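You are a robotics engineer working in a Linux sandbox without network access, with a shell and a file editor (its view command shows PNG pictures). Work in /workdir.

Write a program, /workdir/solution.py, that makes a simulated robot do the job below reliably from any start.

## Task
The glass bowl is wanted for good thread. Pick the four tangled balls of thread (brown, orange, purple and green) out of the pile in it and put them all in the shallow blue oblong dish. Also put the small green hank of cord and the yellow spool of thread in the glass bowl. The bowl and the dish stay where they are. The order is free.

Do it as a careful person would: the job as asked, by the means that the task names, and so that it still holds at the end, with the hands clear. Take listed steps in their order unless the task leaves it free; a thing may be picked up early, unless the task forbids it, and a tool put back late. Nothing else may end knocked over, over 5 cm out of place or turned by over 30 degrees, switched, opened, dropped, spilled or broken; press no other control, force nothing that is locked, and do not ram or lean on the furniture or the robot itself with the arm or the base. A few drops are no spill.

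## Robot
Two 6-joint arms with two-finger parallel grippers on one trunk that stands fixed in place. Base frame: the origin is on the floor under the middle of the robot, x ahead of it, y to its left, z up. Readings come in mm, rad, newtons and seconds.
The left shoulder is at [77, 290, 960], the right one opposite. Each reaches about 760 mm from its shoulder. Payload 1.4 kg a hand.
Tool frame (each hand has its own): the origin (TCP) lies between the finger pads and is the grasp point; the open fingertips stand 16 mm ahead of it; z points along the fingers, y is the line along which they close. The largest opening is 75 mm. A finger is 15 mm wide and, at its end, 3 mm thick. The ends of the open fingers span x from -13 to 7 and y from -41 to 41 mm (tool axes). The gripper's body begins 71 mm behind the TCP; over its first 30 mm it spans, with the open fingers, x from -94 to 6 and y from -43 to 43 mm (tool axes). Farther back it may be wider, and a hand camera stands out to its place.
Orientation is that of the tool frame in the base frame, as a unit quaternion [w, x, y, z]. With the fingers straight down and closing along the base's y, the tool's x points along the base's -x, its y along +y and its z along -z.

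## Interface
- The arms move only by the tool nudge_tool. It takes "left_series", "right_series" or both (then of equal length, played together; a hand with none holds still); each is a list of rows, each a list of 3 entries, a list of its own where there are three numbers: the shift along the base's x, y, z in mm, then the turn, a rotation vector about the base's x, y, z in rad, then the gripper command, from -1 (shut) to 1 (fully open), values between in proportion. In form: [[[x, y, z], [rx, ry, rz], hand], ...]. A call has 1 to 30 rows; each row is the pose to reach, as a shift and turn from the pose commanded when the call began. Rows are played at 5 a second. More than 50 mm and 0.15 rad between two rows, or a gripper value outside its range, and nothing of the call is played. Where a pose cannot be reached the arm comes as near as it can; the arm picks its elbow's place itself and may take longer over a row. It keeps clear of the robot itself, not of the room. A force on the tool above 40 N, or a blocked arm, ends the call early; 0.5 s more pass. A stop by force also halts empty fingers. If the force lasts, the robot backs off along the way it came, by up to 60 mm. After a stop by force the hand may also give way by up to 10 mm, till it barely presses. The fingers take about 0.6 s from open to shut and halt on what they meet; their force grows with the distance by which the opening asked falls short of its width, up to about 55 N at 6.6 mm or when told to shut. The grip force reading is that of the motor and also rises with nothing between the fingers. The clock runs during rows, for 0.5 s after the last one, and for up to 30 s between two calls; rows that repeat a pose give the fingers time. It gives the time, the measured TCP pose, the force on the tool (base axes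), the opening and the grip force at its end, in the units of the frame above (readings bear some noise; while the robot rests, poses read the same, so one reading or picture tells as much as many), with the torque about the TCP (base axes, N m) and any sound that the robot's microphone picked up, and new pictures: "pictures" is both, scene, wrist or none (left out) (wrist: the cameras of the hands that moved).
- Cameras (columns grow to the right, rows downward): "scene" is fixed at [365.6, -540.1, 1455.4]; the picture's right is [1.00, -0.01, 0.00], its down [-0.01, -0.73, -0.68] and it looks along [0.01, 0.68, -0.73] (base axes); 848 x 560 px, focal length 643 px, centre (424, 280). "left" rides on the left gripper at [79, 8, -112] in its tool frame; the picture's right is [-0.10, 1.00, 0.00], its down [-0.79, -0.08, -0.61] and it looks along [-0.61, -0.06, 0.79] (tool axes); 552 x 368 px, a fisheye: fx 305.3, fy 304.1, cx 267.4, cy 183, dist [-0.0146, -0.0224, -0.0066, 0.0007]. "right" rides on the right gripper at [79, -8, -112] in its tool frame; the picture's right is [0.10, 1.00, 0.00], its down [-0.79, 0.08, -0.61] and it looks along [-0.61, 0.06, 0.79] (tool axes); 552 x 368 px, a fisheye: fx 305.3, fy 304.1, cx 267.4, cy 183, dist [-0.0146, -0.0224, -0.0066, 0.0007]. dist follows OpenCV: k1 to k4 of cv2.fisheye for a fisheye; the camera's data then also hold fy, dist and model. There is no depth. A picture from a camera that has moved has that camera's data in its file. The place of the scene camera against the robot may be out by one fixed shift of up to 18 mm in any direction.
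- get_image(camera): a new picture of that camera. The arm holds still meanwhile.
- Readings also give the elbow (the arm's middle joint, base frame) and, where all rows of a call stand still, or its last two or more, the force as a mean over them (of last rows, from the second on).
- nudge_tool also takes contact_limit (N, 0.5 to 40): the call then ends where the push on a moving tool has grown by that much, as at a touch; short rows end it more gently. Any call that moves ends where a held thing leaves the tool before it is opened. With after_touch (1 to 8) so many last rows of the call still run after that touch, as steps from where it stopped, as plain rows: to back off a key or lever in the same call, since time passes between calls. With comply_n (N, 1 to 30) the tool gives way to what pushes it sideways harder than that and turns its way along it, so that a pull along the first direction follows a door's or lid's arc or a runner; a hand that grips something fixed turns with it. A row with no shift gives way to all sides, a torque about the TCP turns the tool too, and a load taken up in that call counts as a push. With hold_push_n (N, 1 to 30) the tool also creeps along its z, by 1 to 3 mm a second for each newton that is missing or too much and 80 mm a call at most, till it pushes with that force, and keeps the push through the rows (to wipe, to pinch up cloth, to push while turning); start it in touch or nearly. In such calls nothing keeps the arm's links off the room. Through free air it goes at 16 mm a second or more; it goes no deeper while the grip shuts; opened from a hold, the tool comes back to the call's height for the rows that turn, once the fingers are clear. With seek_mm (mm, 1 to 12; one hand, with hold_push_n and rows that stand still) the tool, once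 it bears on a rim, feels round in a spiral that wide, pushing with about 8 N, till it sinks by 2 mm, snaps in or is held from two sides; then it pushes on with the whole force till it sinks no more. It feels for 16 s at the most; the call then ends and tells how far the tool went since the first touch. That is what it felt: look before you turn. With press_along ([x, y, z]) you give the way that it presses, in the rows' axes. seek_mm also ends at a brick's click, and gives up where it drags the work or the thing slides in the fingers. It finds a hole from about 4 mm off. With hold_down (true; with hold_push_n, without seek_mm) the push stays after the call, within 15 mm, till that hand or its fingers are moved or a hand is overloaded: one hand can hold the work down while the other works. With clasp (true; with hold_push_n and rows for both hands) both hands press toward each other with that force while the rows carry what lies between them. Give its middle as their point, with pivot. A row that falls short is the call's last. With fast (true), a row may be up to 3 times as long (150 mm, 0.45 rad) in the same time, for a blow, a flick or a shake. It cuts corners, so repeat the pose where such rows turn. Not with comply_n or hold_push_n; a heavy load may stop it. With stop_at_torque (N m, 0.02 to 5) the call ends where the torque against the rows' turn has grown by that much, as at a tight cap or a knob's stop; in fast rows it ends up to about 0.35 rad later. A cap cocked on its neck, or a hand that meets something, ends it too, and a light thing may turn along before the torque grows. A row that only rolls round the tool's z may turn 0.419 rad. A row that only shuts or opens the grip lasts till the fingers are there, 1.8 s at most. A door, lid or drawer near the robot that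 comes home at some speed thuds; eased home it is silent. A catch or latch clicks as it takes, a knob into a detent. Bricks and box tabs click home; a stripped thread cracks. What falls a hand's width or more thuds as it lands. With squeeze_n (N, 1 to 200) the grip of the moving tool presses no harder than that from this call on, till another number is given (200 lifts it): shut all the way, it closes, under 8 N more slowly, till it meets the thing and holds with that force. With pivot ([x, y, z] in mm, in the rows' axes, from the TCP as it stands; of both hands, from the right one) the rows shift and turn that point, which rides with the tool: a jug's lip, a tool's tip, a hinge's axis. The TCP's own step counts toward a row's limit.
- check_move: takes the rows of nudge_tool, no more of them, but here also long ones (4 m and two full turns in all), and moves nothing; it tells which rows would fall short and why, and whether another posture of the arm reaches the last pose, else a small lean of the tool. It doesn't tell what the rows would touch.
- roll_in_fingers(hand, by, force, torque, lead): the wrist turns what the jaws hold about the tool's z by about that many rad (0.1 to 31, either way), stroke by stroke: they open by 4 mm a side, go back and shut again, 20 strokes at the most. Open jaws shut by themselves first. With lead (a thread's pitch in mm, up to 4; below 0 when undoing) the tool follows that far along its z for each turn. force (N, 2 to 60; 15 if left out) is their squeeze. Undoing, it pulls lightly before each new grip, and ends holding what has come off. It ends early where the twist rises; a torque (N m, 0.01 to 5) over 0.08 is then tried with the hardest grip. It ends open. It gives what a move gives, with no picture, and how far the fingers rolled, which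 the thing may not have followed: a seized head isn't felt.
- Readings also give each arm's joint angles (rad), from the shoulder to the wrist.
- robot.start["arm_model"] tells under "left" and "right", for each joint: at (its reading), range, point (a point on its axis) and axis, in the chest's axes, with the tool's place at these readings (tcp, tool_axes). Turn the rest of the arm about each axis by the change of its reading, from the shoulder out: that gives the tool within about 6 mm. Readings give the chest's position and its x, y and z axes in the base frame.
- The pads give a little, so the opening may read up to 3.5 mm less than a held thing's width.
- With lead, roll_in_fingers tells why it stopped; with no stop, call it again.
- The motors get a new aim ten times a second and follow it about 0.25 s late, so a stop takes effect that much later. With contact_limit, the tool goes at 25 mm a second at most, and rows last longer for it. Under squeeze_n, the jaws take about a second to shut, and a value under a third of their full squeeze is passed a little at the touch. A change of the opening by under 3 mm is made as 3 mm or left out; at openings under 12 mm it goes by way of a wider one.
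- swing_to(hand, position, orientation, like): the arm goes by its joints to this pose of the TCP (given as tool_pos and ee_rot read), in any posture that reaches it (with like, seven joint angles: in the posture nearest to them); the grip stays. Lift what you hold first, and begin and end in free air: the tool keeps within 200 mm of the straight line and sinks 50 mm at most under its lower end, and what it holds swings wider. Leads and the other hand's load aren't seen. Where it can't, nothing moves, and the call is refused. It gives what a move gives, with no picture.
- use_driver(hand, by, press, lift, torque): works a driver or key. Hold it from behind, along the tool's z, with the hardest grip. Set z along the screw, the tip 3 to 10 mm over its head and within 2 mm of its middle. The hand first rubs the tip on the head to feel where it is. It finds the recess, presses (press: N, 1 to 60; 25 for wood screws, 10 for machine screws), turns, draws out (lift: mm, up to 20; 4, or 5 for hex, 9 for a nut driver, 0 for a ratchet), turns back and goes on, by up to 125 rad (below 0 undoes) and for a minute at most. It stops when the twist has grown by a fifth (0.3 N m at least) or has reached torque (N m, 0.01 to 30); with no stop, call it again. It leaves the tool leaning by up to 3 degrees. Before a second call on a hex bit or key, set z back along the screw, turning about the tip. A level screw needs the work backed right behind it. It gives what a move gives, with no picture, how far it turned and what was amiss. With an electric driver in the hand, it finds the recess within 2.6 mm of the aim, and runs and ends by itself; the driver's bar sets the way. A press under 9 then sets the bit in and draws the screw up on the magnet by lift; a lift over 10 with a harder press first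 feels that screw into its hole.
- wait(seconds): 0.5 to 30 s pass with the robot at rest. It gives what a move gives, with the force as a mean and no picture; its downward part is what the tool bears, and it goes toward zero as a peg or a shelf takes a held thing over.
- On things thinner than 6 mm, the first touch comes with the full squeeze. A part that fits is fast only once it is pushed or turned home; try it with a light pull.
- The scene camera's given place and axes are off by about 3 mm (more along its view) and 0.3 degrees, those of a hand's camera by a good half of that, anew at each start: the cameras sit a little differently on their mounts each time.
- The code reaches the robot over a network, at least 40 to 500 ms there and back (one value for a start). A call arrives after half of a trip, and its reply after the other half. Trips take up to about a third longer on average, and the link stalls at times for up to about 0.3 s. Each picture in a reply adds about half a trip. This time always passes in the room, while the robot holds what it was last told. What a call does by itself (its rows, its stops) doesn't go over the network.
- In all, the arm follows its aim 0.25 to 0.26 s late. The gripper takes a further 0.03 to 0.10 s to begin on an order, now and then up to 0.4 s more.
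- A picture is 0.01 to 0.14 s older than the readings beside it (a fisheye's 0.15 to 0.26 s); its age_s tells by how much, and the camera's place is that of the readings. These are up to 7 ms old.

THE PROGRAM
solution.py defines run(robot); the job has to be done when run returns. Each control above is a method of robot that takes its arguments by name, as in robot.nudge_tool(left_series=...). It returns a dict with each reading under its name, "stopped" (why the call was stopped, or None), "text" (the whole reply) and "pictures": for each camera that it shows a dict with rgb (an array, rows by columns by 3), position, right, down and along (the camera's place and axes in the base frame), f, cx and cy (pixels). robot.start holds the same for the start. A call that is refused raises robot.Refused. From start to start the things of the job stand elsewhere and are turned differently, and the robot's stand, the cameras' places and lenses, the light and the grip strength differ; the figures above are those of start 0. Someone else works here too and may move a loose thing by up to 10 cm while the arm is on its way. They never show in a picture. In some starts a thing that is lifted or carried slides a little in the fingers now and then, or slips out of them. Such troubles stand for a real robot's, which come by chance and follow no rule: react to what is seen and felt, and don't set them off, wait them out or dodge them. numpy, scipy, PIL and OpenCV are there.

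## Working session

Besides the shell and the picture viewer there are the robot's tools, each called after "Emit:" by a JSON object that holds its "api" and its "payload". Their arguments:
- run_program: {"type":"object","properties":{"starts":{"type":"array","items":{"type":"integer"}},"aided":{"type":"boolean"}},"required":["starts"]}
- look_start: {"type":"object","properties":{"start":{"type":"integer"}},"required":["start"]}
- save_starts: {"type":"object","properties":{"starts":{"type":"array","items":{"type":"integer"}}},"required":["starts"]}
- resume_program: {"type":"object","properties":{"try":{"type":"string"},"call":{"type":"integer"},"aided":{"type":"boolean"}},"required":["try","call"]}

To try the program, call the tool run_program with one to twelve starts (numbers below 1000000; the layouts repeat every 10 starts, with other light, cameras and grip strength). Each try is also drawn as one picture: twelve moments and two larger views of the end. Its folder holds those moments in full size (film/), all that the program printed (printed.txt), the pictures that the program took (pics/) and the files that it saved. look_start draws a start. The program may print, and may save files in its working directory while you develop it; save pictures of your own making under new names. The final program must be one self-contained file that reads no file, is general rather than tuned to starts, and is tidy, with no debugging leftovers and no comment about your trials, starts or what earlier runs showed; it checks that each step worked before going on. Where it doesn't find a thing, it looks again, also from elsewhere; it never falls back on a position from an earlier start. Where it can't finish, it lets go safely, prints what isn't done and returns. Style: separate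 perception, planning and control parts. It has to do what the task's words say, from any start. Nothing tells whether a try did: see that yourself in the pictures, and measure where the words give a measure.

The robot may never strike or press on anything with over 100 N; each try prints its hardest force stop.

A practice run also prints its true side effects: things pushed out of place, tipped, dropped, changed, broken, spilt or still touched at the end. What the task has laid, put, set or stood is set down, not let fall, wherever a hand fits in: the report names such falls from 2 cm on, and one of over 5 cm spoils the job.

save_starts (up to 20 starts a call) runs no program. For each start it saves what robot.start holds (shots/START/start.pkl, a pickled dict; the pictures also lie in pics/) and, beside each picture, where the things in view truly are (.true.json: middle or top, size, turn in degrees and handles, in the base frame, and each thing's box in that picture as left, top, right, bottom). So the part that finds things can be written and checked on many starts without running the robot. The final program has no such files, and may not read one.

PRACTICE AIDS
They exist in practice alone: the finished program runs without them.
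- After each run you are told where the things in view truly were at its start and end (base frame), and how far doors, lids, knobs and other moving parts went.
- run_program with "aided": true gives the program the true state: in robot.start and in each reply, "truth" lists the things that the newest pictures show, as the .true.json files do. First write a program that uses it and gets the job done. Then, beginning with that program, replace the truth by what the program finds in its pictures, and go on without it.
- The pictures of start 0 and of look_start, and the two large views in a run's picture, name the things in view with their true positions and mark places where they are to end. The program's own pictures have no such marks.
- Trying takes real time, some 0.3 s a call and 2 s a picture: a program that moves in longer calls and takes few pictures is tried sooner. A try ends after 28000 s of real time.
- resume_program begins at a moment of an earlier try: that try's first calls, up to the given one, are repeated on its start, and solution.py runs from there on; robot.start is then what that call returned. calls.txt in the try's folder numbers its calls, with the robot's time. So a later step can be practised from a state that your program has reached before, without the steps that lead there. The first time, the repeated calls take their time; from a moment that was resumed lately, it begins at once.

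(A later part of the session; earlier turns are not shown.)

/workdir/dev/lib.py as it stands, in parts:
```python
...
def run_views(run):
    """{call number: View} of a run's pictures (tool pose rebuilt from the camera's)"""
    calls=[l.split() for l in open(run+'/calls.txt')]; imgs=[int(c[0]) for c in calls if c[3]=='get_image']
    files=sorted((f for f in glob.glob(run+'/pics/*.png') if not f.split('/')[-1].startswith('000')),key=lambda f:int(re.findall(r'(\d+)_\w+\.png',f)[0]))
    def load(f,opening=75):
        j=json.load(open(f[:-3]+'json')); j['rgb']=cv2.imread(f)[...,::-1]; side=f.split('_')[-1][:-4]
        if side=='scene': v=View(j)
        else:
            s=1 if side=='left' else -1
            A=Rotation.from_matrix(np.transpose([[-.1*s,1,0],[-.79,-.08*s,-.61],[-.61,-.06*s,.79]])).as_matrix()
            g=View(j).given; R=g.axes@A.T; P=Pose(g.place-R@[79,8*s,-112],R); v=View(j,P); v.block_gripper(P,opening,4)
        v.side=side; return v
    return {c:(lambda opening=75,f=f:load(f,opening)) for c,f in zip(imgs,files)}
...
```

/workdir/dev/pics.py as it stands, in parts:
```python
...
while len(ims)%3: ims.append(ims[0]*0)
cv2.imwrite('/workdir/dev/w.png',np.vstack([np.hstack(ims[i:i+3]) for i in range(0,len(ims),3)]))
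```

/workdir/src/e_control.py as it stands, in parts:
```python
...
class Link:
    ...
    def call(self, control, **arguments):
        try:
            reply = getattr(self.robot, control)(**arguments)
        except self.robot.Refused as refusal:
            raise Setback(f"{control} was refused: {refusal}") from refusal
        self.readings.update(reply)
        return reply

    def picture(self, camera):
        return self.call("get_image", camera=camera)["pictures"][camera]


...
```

```bash
cd /workdir; cat > dev/crops.py <<'E'
import sys,glob,cv2,numpy as np,re
# usage: crops.py run:call[,call...] ...  crops the middle of hand pictures
ims=[]
for a in sys.argv[1:]:
    run,cs=a.split(':'); run=glob.glob('/workdir/runs/*'+run)[-1] if not run.startswith('runs') else run
    calls=[l.split() for l in open(run+'/calls.txt')]; imgs=[int(c[0]) for c in calls if c[3]=='get_image']
    files=sorted((f for f in glob.glob(run+'/pics/*.png') if not f.split('/')[-1].startswith('000')),key=lambda f:int(re.findall(r'(\d+)_\w+\.png',f)[0]))
    for n in map(int,cs.split(',')):
        k=max(i for i,c in enumerate(imgs) if c<=n and 'scene' not in files[i]); im=cv2.imread(files[k])[0:260,130:390].copy(); cv2.putText(im,run[-2:]+':'+str(imgs[k]),(5,20),0,.5,(0,255,255),1); ims.append(im)
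while len(ims)%6: ims.append(ims[0]*0)
cv2.imwrite('/workdir/dev/w.png',np.vstack([np.hstack(ims[i:i+6]) for i in range(0,len(ims),6)]))
E
python dev/crops.py start26:86,88,96,102,128,134 start28:102,104,129,141,152,174
```

```text
(no output)
```

View /workdir/dev/w.png

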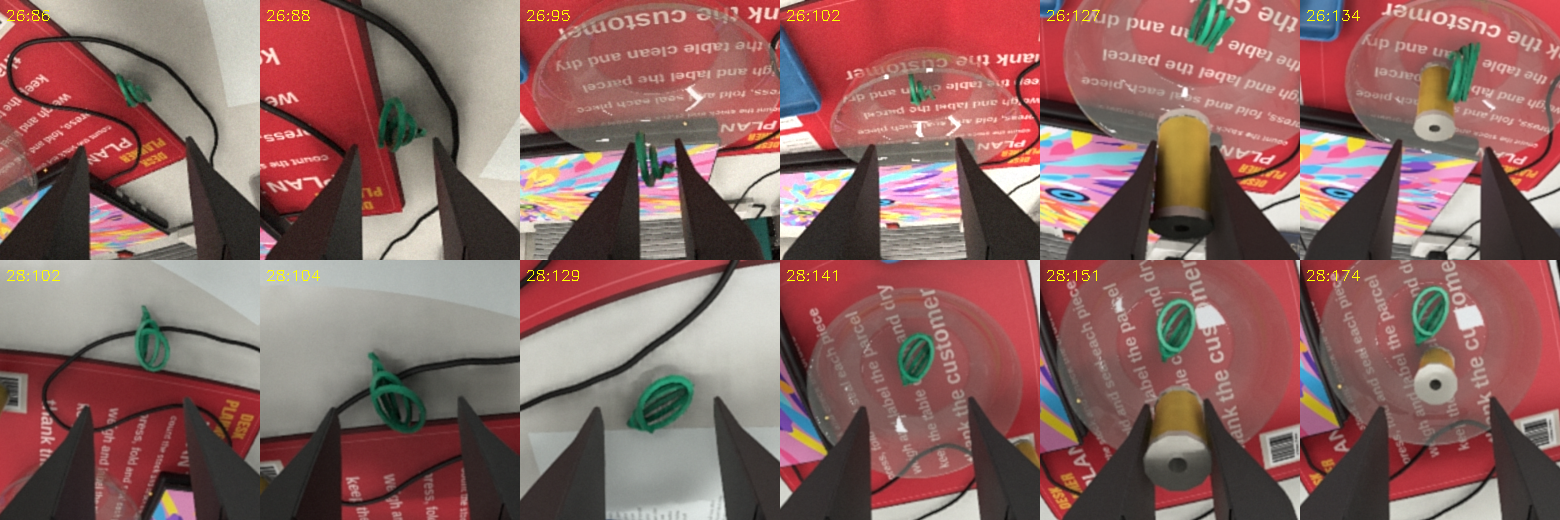

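```bash
cd /workdir; ls; wc -l src/*.py; cat dev/build.sh; cat src/a_head.py src/b_view.py src/c_colour.py
```

```text
__pycache__
dev
pics
runs
shots
solution.py
src
start0
  187 src/a_head.py
  351 src/b_view.py
   46 src/c_colour.py
  470 src/c_things.py
  165 src/d_plan.py
  144 src/e_control.py
  283 src/f_job.py
 1646 total
#!/bin/bash
cd /workdir; cat src/*.py > solution.py
if [ "$1" = trace ]; then cat dev/trace.py >> solution.py; fi
python -m py_compile solution.py && echo built $1
"""Clear the thread tangles from the glass bowl into the blue dish, then put the hank and the spool in the bowl.

Perception  registers every hand picture against the print on the desk, which gives the hand's true pose,
            and fits the known shapes of the things to the colours in several pictures.
Planning    searches hand poses that an arm can reach and that keep clear of a height map of the desk.
Control     moves the soft arms, grips and lets go.
The job     ties these together and checks each step before it goes on.

Lengths are in mm and angles in rad, in the base frame unless a name says otherwise.
"""
from dataclasses import dataclass, replace
from functools import lru_cache

import cv2
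import numpy as np
from scipy import linalg, ndimage, optimize, sparse
from scipy.sparse.linalg import spsolve
from scipy.spatial import ConvexHull
from scipy.spatial.transform import Rotation

SIDES = ("left", "right")
UP = np.array([0.0, 0.0, 1.0])
USUAL_DESK_HEIGHT = 740.0  # a first guess; the survey measures it


# ----------------------------------------------------------------------------------------------------------------------
# Geometry
# ----------------------------------------------------------------------------------------------------------------------

def turn(rotation_vector):
    vectors = np.asarray(rotation_vector, float)
    return Rotation.from_rotvec(vectors.reshape(-1, 3)).as_matrix().reshape(vectors.shape + (3,))


def turn_vector(matrix):
    return Rotation.from_matrix(matrix.reshape(-1, 3, 3)).as_rotvec().reshape(matrix.shape[:-1])


def turn_about(axis, angle):
    """Rotation matrices about one of the axes "x", "y", "z", for one angle or an array of them."""
    return turn(np.asarray(angle, float)[..., None] * np.eye(3)["xyz".index(axis)])


def unit(vector):
    return vector / np.maximum(np.linalg.norm(vector, axis=-1, keepdims=True), 1e-12)


def length(vector):
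    return np.linalg.norm(vector, axis=-1)


def grid(*axes):
    """All combinations of the given values, one to a row."""
    return np.stack(np.meshgrid(*axes, indexing="ij"), -1).reshape(-1, len(axes)).astype(float)


def spread(reach, step):
    """Values from -reach to reach, zero among them."""
    count = int(round(reach / step))
    return np.arange(-count, count + 1) * float(step)


@dataclass(eq=False)
class Pose:
    """Place and axes (as columns) of a frame, or of a stack of frames."""
    place: np.ndarray
    axes: np.ndarray

    def __getitem__(self, index):
        return Pose(self.place[index], self.axes[index])

    def to_base(self, points):
        return points @ np.swapaxes(self.axes, -1, -2) + (self.place if self.place.ndim == 1 else self.place[:, None])

    def to_own(self, points):
        return (points - self.place) @ self.axes

    def carry(self, own):
        """The pose in the base frame of something that has this pose in this frame."""
        return Pose(self.place + self.axes @ own.place, self.axes @ own.axes)

    def relate(self, other):
        """The pose of something in this frame."""
        return Pose(self.to_own(other.place), self.axes.T @ other.axes)

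    def shifted(self, shift):
        return Pose(self.place + shift, self.axes)

    def at_height(self, height):
        return Pose(np.append(self.place[:2], height), self.axes)

    def corrected(self, error, about=None):
        """The pose after a small error (shift, rotation vector), which turns about its own place or about another."""
        rotation = turn(error[3:])
        about = self.place if about is None else about
        return Pose(about + error[:3] + (self.place - about) @ rotation.T, rotation @ self.axes)


# ----------------------------------------------------------------------------------------------------------------------
# The robot's build
# ----------------------------------------------------------------------------------------------------------------------

WIDEST_OPENING = 75.0
FINGERTIP = 16.0
# Cuts through a finger, in tool axes: z, least x, greatest x, thickness.
FINGER_CUTS = np.array([[16, -11, 6, 3], [0, -22, 8, 5], [-20, -38, 10, 10], [-35, -53, 11, 17],
                        [-45, -75, 12, 22], [-53, -94, 12, 26], [-75, -94, 12, 26]], float)
BODY_CORNERS = grid([-94, 8], [-43, 43], [-101, -69])
CAMERA_IN_TOOL = np.array([79.0, 0.0, -112.0])


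def finger_points(opening, heights=FINGER_CUTS[:, 0], across=2):
    """Points on both fingers in tool axes, indexed by finger and point."""
    least, greatest, thickness = (np.interp(-heights, -FINGER_CUTS[:, 0], FINGER_CUTS[:, k]) for k in (1, 2, 3))
    cut, share, outer = grid(np.arange(len(heights)), np.linspace(0, 1, across), [0, 1]).T
    cut = cut.astype(int)
    one = np.stack([least[cut] + share * (greatest - least)[cut], opening / 2 + outer * thickness[cut], heights[cut]], -1)
    return np.stack([one, one * [1, -1, 1]])


class Kinematics:
    """Closed-form kinematics of one arm, with its measures taken from the robot's own model.

    The six angles are: the arm's heading, the upper arm's rise, the elbow's bend, the wrist's pitch, its side swing
    and its roll. Each differs from the joint's reading only by its sign and zero.
    """
    POINTING_DOWN = np.diag([-1.0, 1.0, -1.0])

    def __init__(self, start, side):
        model = start["arm_model"][side]
        joints = [0, 1, 3, 4, 5, 6]
        chest = np.array(start["chest position"])
        points, axes = np.array(model["point"])[joints] + chest, np.array(model["axis"])[joints]
        tool = Pose(np.array(model["tcp"]) + chest, Rotation.from_matrix(np.transpose(model["tool_axes"])).as_matrix())
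        self.base = points[0, :2]
        self.shoulder = np.array([length(points[1, :2] - self.base), points[1, 2]])
        self.upper_arm, self.forearm = length(points[2] - points[1]), length(points[3] - points[2])
        wrist = points[5] + axes[5] * np.dot(points[4] - points[5], axes[5])
        self.wrist_link = length(wrist - points[3])
        self.wrist_in_tool = tool.to_own(wrist)

        now, _ = self.solve(tool)
        moved = self.pose(now + 0.01 * np.eye(6))
        signs = np.sign(np.sum(turn_vector(moved.axes @ tool.axes.T) * axes, -1))
        travel = np.array(model["range"])[joints] - np.array(model["at"])[joints, None]
        self.limits = np.sort(now[:, None] + signs[:, None] * travel, axis=1)

    def solve(self, tool):
        """The angles for tool poses, and by how much the arm is short of full stretch there."""
        wrist = tool.place + tool.axes @ self.wrist_in_tool
        out = wrist[..., :2] - self.base
        heading = np.arctan2(out[..., 1], out[..., 0])
        in_plane = turn_about("z", -heading) @ tool.axes
        pitch = np.arctan2(in_plane[..., 0, 2], -in_plane[..., 2, 2])
        swing = np.arcsin(np.clip(in_plane[..., 1, 2], -1, 1))
        rolled = turn_about("x", -swing) @ turn_about("y", pitch) @ in_plane @ self.POINTING_DOWN
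        roll = np.arctan2(rolled[..., 1, 0], rolled[..., 0, 0])
        ahead = length(out) - self.shoulder[0] - self.wrist_link * np.sin(pitch)
        above = wrist[..., 2] - self.shoulder[1] + self.wrist_link * np.cos(pitch)
        span, a, b = np.hypot(ahead, above), self.upper_arm, self.forearm
        rise = np.arctan2(above, ahead) + np.arccos(np.clip((a * a + span * span - b * b) / (2 * a * span), -1, 1))
        bend = np.arccos(np.clip((a * a + b * b - span * span) / (2 * a * b), -1, 1)) - np.pi
        return np.stack([heading, rise, bend, pitch - rise - bend, swing, roll], -1), a + b - span

    def pose(self, angles):
        heading, rise, bend, wrist_pitch, swing, roll = np.moveaxis(angles, -1, 0)
        pitch = rise + bend + wrist_pitch
        ahead = (self.shoulder[0] + self.upper_arm * np.cos(rise) + self.forearm * np.cos(rise + bend)
                 + self.wrist_link * np.sin(pitch))
        height = (self.shoulder[1] + self.upper_arm * np.sin(rise) + self.forearm * np.sin(rise + bend)
                  - self.wrist_link * np.cos(pitch))
        wrist = np.stack([self.base[0] + ahead * np.cos(heading), self.base[1] + ahead * np.sin(heading), height], -1)
        axes = self.tool_axes(heading, pitch, swing, roll)
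        return Pose(wrist - axes @ self.wrist_in_tool, axes)

    def tool_axes(self, heading, pitch, swing, roll):
        return (turn_about("z", heading) @ turn_about("y", -pitch) @ turn_about("x", swing) @ turn_about("z", roll)
                @ self.POINTING_DOWN)

    def heading_to(self, place):
        return np.arctan2(place[1] - self.base[1], place[0] - self.base[0])

    def leeway(self, tool):
        """How far tool poses lie inside the arm's range, in mm of stretch or the like for a joint's limit."""
        angles, slack = self.solve(tool)
        from_limits = np.minimum(angles - self.limits[:, 0], self.limits[:, 1] - angles).min(-1)
        return np.minimum(slack, 150 * from_limits)


# ----------------------------------------------------------------------------------------------------------------------
# Perception: pictures, and where they were taken from
# ----------------------------------------------------------------------------------------------------------------------

class View:
    """A picture with its lens and its camera's pose. A hand's picture also has the tool's pose as it was read."""

    def __init__(self, picture, tool=None):
        self.rgb = np.ascontiguousarray(picture["rgb"])
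        self.grey = self.rgb.astype(np.float32) @ np.float32([0.15, 0.55, 0.30])
        self.focal = np.array([picture["f"], picture.get("fy", picture["f"])], float)
        self.middle = np.array([picture["cx"], picture["cy"]], float)
        self.fisheye = np.array(picture["dist"], float) if picture.get("model") == "fisheye" else None
        axes = Rotation.from_matrix(np.transpose([picture["right"], picture["down"], picture["along"]])).as_matrix()
        self.given = Pose(np.array(picture["position"], float), axes)
        self.tool = tool
        self.free = np.ones(self.grey.shape, np.float32)  # 0 where the robot is in the way
        self.correct(np.zeros(6))

    def correct(self, error):
        self.error = np.array(error, float)
        self.pose = self.pose_with(self.error)

    def pose_with(self, error):
        return self.given.corrected(error, None if self.tool is None else self.tool.place)

    def _bent(self, angle):
        square = angle * angle
        k = self.fisheye
        return 1 + square * (k[0] + square * (k[1] + square * (k[2] + square * k[3])))

    def project(self, points, error=None):
        own = (self.pose if error is None else self.pose_with(error)).to_own(points)
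        if self.fisheye is None:
            return own[..., :2] / np.maximum(own[..., 2:], 1e-3) * self.focal + self.middle
        off_axis = np.hypot(own[..., 0], own[..., 1]) + 1e-9
        angle = np.minimum(np.arctan2(off_axis, own[..., 2]), 1.35)
        return own[..., :2] * (angle * self._bent(angle) / off_axis)[..., None] * self.focal + self.middle

    def rays(self, pixels):
        flat = (np.asarray(pixels, float) - self.middle) / self.focal
        radius = length(flat) + 1e-12
        angle = np.arctan(radius)
        if self.fisheye is not None:
            for _ in range(10):
                angle = np.minimum(radius / self._bent(angle), 1.35)
        own = np.concatenate([flat * (np.sin(angle) / radius)[..., None], np.cos(angle)[..., None]], -1)
        return own @ self.pose.axes.T

    def at_height(self, pixels, height):
        rays = self.rays(pixels)
        return self.pose.place + rays * ((height - self.pose.place[2]) / np.minimum(rays[..., 2], -1e-3))[..., None]

    def sample(self, image, points):
        """The values of an image of this view at the places of points; zero outside it."""
        return sample_pixels(image, self.project(points))

    def sees(self, points, margin=0.0):
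        """Whether the level squares about these points are in plain view."""
        corners = points[:, None] + margin * grid([-1, 0, 1], [-1, 0, 1], [0])
        return self.sample(self.free, corners).min(-1) > 0.99

    def coarseness(self, points):
        """The mm of a level surface that one pixel covers at these points."""
        away = points - self.pose.place
        return length(away) / self.focal[0] / np.sqrt(np.maximum(-unit(away)[..., 2], 1e-3))

    def block(self, points, margin_px):
        """Mark the convex hull of these points as hidden by the robot."""
        if self.pose.to_own(points)[:, 2].min() > 5:
            pixels = np.clip(self.project(points), -4000, 4000).astype(np.int32)
            hull = cv2.convexHull(pixels)
            cv2.fillConvexPoly(self.free, hull, 0)
            cv2.polylines(self.free, [hull], True, 0, 2 * margin_px)

    def block_gripper(self, tool, opening, margin_px):
        for upper, lower in zip(FINGER_CUTS[1:, 0], FINGER_CUTS[:-1, 0]):
            for finger in finger_points(opening, np.array([upper, lower])):
                self.block(tool.to_base(finger), margin_px)
        for side in (-1, 1):
            self.block(tool.to_base(grid([-94, 12], [0, side * (opening / 2 + 26)], [-80, -62])), margin_px)
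        self.block(tool.to_base(BODY_CORNERS), 3 * margin_px)

    def block_link(self, one_end, other_end, radius):
        around = radius * unit(grid([-1, 0, 1], [-1, 0, 1], [-1, 0, 1]))
        self.block(np.vstack([one_end + around, other_end + around]), 3)


def sample_pixels(image, pixels):
    flat = pixels.reshape(-1, 2).astype(np.float32)
    padded = np.zeros((len(flat) // 1024 + 1, 1024, 2), np.float32)
    padded.reshape(-1, 2)[:len(flat)] = flat
    values = cv2.remap(image, padded, None, cv2.INTER_LINEAR)
    return values.reshape((-1,) + image.shape[2:])[:len(flat)].reshape(pixels.shape[:-1] + image.shape[2:])


class Plan:
    """A level grid over the desk; its rows run along x and its columns along y."""

    def __init__(self, low, high, step):
        self.low, self.step = np.array(low, float), float(step)
        self.xy = np.stack(np.meshgrid(*(np.arange(a, b, step) for a, b in zip(low, high)), indexing="ij"), -1)
        self.shape = self.xy.shape[:2]

    @classmethod
    def of_desk(cls, step):
        return cls((320.0, -440.0), (840.0, 480.0), step)

    @classmethod
    def around(cls, place, reach, step):
        return cls(np.array(place[:2]) - reach, np.array(place[:2]) + reach + step / 2, step)

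    def points(self, height):
        return np.concatenate([self.xy, np.full(self.shape + (1,), height)], -1)

    def cells(self, points):
        return (points[..., :2] - self.low) / self.step
< truncated lines 329-340 >
...if seen from straight above."""
    offsets = step * np.arange(-half, half + 1)
    points = centres[:, None] + grid(offsets, offsets, [0])
    patches = view.sample(view.grey, points).reshape(len(centres), len(offsets), len(offsets))
    return ndimage.gaussian_filter(patches, (0, 0.8, 0.8))


def match_patches(view, points, sources, half, search, step, least_likeness=0.65):
    """Find in a view the level patches that other views show at these points: (which points, their pixels)."""
    templates = np.zeros((len(points), 2 * half + 1, 2 * half + 1), np.float32)
    for source in set(sources):
        own = sources == source
        templates[own] = level_patches(source, points[own], half, step)
    found, shifts = [], []
    for index, window in enumerate(level_patches(view, points, half + search, step)):
        likeness = cv2.matchTemplate(window, templates[index], cv2.TM_CCOEFF_NORMED)
        i, j = np.unravel_index(np.argmax(likeness), likeness.shape)
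        if likeness[i, j] >= least_likeness and 0 < i < 2 * search and 0 < j < 2 * search:
            lines = np.array([likeness[i - 1:i + 2, j], likeness[i, j - 1:j + 2]])
            fraction = 0.5 * (lines[:, 0] - lines[:, 2]) / np.minimum(lines @ [1, -2, 1], -1e-6)
            found.append(index)
            shifts.append([*(step * (np.array([i, j]) - search + fraction)), 0.0])
    found = np.array(found, int)
    return found, view.project(points[found] + np.reshape(shifts, (-1, 3)))


def pixel_slopes(view, points):
    """How the pixels of points change with the six parts of the view's error."""
    steps = np.diag([0.1, 0.1, 0.1, 1e-4, 1e-4, 1e-4])
    here = view.project(points)
    return np.stack([(view.project(points, view.error + step) - here) / step.sum() for step in steps], -1)


def pose_spread(shift, degrees):
    return np.array([shift] * 3 + [np.radians(degrees)] * 3)


class DeskMap:
    """Marks of the print on the desk, each with its place and the picture that shows it best.

    The readings of a hand are off by some degrees. A picture that is registered against these marks tells its
    camera's true pose, and with it the hand's.
    """
    FEWEST_MARKS = 10

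    def __init__(self, scene, height):
        self.height = height
        self.scene = scene
        self.points = self._corners(scene, 12.0, self._on_mat(scene))
        self.sources = np.full(len(self.points), scene)
        self.on_mat = np.ones(len(self.points), bool)

    def _on_mat(self, view):
        """Where the plan of the desk shows the red mat with its white print, and nothing of another colour."""
        hue, saturation, value = hue_saturation_value(view.sample(view.rgb, Plan.of_desk(1.5).points(self.height)))
        red = ((hue > 336) | (hue < 10)) & (saturation > 0.27)
        other = (hue > 16) & (hue < 330) & (saturation > 0.35) & (value > 0.24)
        return (ndimage.uniform_filter(1.0 * red, 25) > 0.12) & (ndimage.uniform_filter(1.0 * other, 25) < 0.04)

    def _corners(self, view, spacing, allowed=True):
        plan = Plan.of_desk(1.5)
        points = plan.points(self.height)
        free = ndimage.minimum_filter(view.sample(view.free, points), 19) > 0.99
        mask = (free & allowed & (view.coarseness(points) < 2.6)).astype(np.uint8)
        grey = cv2.GaussianBlur(view.sample(view.grey, points), (0, 0), 1.0)
        corners = cv2.goodFeaturesToTrack(grey, 300, 0.01, spacing / plan.step, mask=mask, blockSize=11)
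        cells = np.zeros((0, 2)) if corners is None else corners[:, 0, ::-1]
        return np.column_stack([plan.places(cells), np.full(len(cells), self.height)])

    def _match(self, view, half, search, step, most):
        usable = np.flatnonzero(view.sees(self.points, 8.0) & (view.coarseness(self.points) < 3.0) & (self.sources != view))
        usable = usable[np.argsort(view.coarseness(self.points[usable]))[:most]]
        if len(usable) == 0:
            return usable, np.zeros((0, 2))
        found, pixels = match_patches(view, self.points[usable], self.sources[usable], half, search, step)
        return usable[found], pixels

    def register(self, view, doubt):
        """Correct a view's error, whose present value is a guess with this much doubt. Tells whether that worked."""
        guess = view.error.copy()
        widest = int(doubt[0] + 330 * doubt[3])
        passes = ((10, widest, 2.0, 3.0), (10, 5, 1.5, 1.5), (11, 3, 1.0, 1.0))  # half a patch, search, mm, pixels
        for number, (half, search, step, tolerance) in enumerate(passes):
            marks, pixels = self._match(view, half, search, step, 260)
            if len(marks) < self.FEWEST_MARKS:
                view.correct(guess)
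                return False
            points = self.points[marks]
            first = view.error if number else self._consensus(view, points, pixels, doubt)
            fit = optimize.least_squares(
                lambda error: np.append((view.project(points, error) - pixels) / tolerance, (error - guess) / doubt / 2),
                first, loss="cauchy", x_scale=doubt)
            view.correct(fit.x)
        agreeing = np.sum(length(view.project(points) - pixels) < 1.5)
        if agreeing < max(self.FEWEST_MARKS, 0.4 * len(marks)) or np.abs((view.error - guess) / doubt).max() > 5:
            view.correct(guess)
            return False
        return True

    @staticmethod
    def _consensus(view, points, pixels, doubt):
        """The error that most matches agree on, tried from many threes of them."""
        slopes, misses = pixel_slopes(view, points) * doubt, pixels - view.project(points)
        threes = np.random.default_rng(0).integers(len(points), size=(800, 3))
        a, b = slopes[threes].reshape(-1, 6, 6) / 2, misses[threes].reshape(-1, 6, 1) / 2
        trials = np.linalg.solve(a.transpose(0, 2, 1) @ a + np.eye(6), a.transpose(0, 2, 1) @ b)[..., 0]
        left = length(np.einsum("nij,tj->tni", slopes, trials) - misses)
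        support = np.exp(-0.5 * (left / 4) ** 2).sum(1) - 0.2 * np.sum(trials ** 2, 1)
        return view.error + doubt * trials[np.argmax(support)]

    def extend(self, hand_views):
        """Add the marks that registered hand views show at any height, and adjust all views and marks together."""
        views = [self.scene] + hand_views
        for view in hand_views:
            self._add_marks(view, [other for other in views if other is not view])
        for _ in range(2):
            sightings = [self._sightings(view) for view in views]
            self._adjust(views, sightings)
        self._keep_best(views, sightings)

    def _add_marks(self, view, others):
        fresh = self._corners(view, 14.0)
        if len(fresh) == 0:
            return
        pixels = view.project(fresh)
        heights = self.height + np.arange(-4.0, 45.0)
        ladders = view.at_height(pixels[:, None], heights[None])
        votes = np.zeros(ladders.shape[:2])
        for other in others:
            middle = ladders[:, len(heights) // 3]
            usable = np.flatnonzero(other.sees(middle, 8.0) & (length(other.pose.place - view.pose.place) > 60))
            if len(usable):
                found, seen = match_patches(other, middle[usable], np.full(len(usable), view), 8, 14, 2.0, 0.75)
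                misses = length(other.project(ladders[usable[found]]) - seen[:, None])
                votes[usable[found]] += np.exp(-0.5 * (misses / 1.5) ** 2)
        points = ladders[np.arange(len(fresh)), votes.argmax(1)][votes.max(1) > 0.75]
        points = points[length(points[:, None] - self.points).min(1, initial=np.inf) > 9]
        self.points = np.vstack([self.points, points])
        self.sources = np.append(self.sources, np.full(len(points), view))
        self.on_mat = np.append(self.on_mat, np.zeros(len(points), bool))

    def _sightings(self, view):
        marks, pixels = self._match(view, 10, 4, 1.2, len(self.points))
        own = np.flatnonzero(self.sources == view)
        return np.append(marks, own), np.vstack([pixels, view.project(self.points[own])])

    def _adjust(self, views, sightings):
        """Robust least squares over the views' errors, the marks' places and the mat's height."""
        count = len(self.points)
        first_mark, size = 6 * len(views), 6 * len(views) + 3 * count + 1
        doubt = np.concatenate([pose_spread(10, 0.3) if view.tool is None else pose_spread(6, 5) for view in views])
        mat = np.flatnonzero(self.on_mat)
        for _ in range(8):
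            blocks = [(np.arange(first_mark)[:, None], 1 / doubt[:, None],
                       -np.concatenate([view.error for view in views]) / doubt)]
            for number, (view, (marks, pixels)) in enumerate(zip(views, sightings)):
                points = self.points[marks]
                misses, slopes = pixels - view.project(points), pixel_slopes(view, points)
                weight = 1 / np.sqrt(0.5 ** 2 + length(misses) ** 2 / 2)
                columns = np.hstack([np.tile(6 * number + np.arange(6), (len(marks), 1)),
                                     first_mark + 3 * marks[:, None] + np.arange(3)])
                slopes = np.concatenate([slopes, -slopes[..., :3]], -1) * weight[:, None, None]
                blocks.append((np.repeat(columns, 2, 0), slopes.reshape(-1, 9), (misses * weight[:, None]).ravel()))
            off_mat = self.height - self.points[mat, 2]
            weight = 1 / np.sqrt(1.0 + off_mat ** 2)
            blocks.append((np.column_stack([first_mark + 3 * mat + 2, np.full(len(mat), size - 1)]),
                           weight[:, None] * [1, -1], weight * off_mat))
            matrix = sparse.vstack([
                sparse.csr_matrix((values.ravel(), columns.ravel(), columns.shape[1] * np.arange(len(columns) + 1)),
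                                  (len(columns), size)) for columns, values, _ in blocks])
            change = spsolve((matrix.T @ matrix + 1e-3 * sparse.identity(size)).tocsc(),
                             matrix.T @ np.concatenate([block[2] for block in blocks]))
            for number, view in enumerate(views):
                view.correct(view.error + change[6 * number:6 * number + 6])
            self.points = self.points + change[first_mark:-1].reshape(-1, 3)
            self.height += change[-1]

    def _keep_best(self, views, sightings):
        """Drop the marks that the views disagree on; take each of the others from its sharpest view."""
        good, bad = np.zeros((2, len(self.points)), int)
        finest = np.full(len(self.points), np.inf)
        for view, (marks, pixels) in zip(views, sightings):
            fits = length(view.project(self.points[marks]) - pixels) < 1.0
            good[marks[fits]] += 1
            bad[marks[~fits]] += 1
            marks = marks[fits & view.sees(self.points[marks], 14.0)]
            coarseness = view.coarseness(self.points[marks])
            finer = coarseness < finest[marks]
            self.sources[marks[finer]], finest[marks[finer]] = view, coarseness[finer]
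        keep = (good >= 2 + bad) & np.isfinite(finest)
        self.points, self.sources, self.on_mat = self.points[keep], self.sources[keep], self.on_mat[keep]


class HandError:
    """Learns from registered pictures how far a hand truly is from its reading, posture by posture.

    It is a Gaussian process: offsets of the joints, a fixed offset of the whole arm, and a smooth remainder.
    """
    SMOOTH_OVER = np.array([0.5, 0.3, 0.4, 0.5, 0.5, 1.2])

    def __init__(self, kinematics):
        self.kinematics = kinematics
        self.angles, self.errors = np.zeros((0, 6)), np.zeros((0, 6))

    def learn(self, tool, error):
        self.angles = np.vstack([self.angles, self.kinematics.solve(tool)[0]])[-30:]
        self.errors = np.vstack([self.errors, error])[-30:]

    def at(self, tool):
        if len(self.angles) == 0:
            return np.zeros(6)
        angles = np.vstack([self.angles, self.kinematics.solve(tool)[0]])
        here, moved = self.kinematics.pose(angles), self.kinematics.pose(angles[:, None] + 1e-3 * np.eye(6))
        turns = turn_vector(moved.axes @ here.axes[:, None].swapaxes(-1, -2))
        slopes = np.concatenate([moved.place - here.place[:, None], turns], -1).swapaxes(1, 2).reshape(-1, 6) / 1e-3
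        closeness = np.exp(-0.5 * length((angles[:, None] - angles) / self.SMOOTH_OVER) ** 2)
        covariance = (np.radians(1.0) ** 2 * slopes @ slopes.T
                      + np.kron(np.ones_like(closeness), np.diag(pose_spread(15, 4) ** 2))
                      + np.kron(closeness, np.diag(pose_spread(3, 0.6) ** 2))
                      + np.kron(np.eye(len(angles)), np.diag(pose_spread(0.8, 0.25) ** 2)))
        return covariance[-6:, :-6] @ np.linalg.solve(covariance[:-6, :-6], self.errors.ravel())


# ----------------------------------------------------------------------------------------------------------------------
# Perception: colours
# ----------------------------------------------------------------------------------------------------------------------

# For each colour: its range of hue (degrees), of saturation and of value, each with the width of its soft edge.
COLOURS = {
    "brown": ((3.5, 19, 4), (0.32, 0.68, 0.10), (0.10, 0.60, 0.10)),
    "orange": ((14.5, 25, 3), (0.63, 1.1, 0.10), (0.25, 1.1, 0.10)),
    "purple": ((312, 343, 5), (0.40, 1.1, 0.10), (0.10, 0.76, 0.10)),
    "green": ((72, 118, 8), (0.38, 1.1, 0.12), (0.12, 0.86, 0.10)),
    "teal": ((132, 170, 8), (0.26, 1.1, 0.12), (0.14, 0.88, 0.08)),
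    "yellow": ((24.5, 49, 3), (0.38, 1.1, 0.12), (0.22, 0.90, 0.10)),
    "blue": ((199, 219, 5), (0.30, 1.1, 0.10), (0.22, 1.1, 0.10)),
    "gaudy": ((25, 342, 5), (0.17, 1.1, 0.08), (0.48, 1.1, 0.10)),
    "white": ((-200, 200, 1), (-1, 0.20, 0.10), (0.45, 1.1, 0.15)),
    "murky": ((-200, 200, 1), (-1, 0.30, 0.10), (-1, 0.42, 0.10)),
    "black": ((-200, 200, 1), (-1, 0.55, 0.20), (-1, 0.27, 0.08)),
}


@lru_cache(maxsize=32)
def colour_map(view, *colours):
    """How much each pixel of a view is of any of these colours, from 0 to 1."""
    hue, saturation, value = colour_channels(view)
    result = np.zeros(hue.shape, np.float32)
    for colour in colours:
        middle = sum(COLOURS[colour][0][:2]) / 2
        channels = (hue - 360 * np.rint((hue - middle) / 360), saturation, value)
        shares = [np.clip(np.minimum(channel - low, high - channel) / edge + 0.5, 0, 1)
                  for channel, (low, high, edge) in zip(channels, COLOURS[colour])]
        result = np.maximum(result, shares[0] * shares[1] * shares[2])
    return result


@lru_cache(maxsize=8)
def colour_channels(view):
    return np.ascontiguousarray(hue_saturation_value(cv2.GaussianBlur(white_balanced(view.rgb), (0, 0), 0.7)))


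def white_balanced(rgb):
    _, saturation, value = hue_saturation_value(rgb)
    neutral = rgb[(saturation < 0.16) & (value > 0.45) & (value < 0.96)]
    white = np.median(neutral, 0) if len(neutral) > 500 else np.ones(3)
    return (rgb * (white.mean() / white)).astype(np.float32)
```

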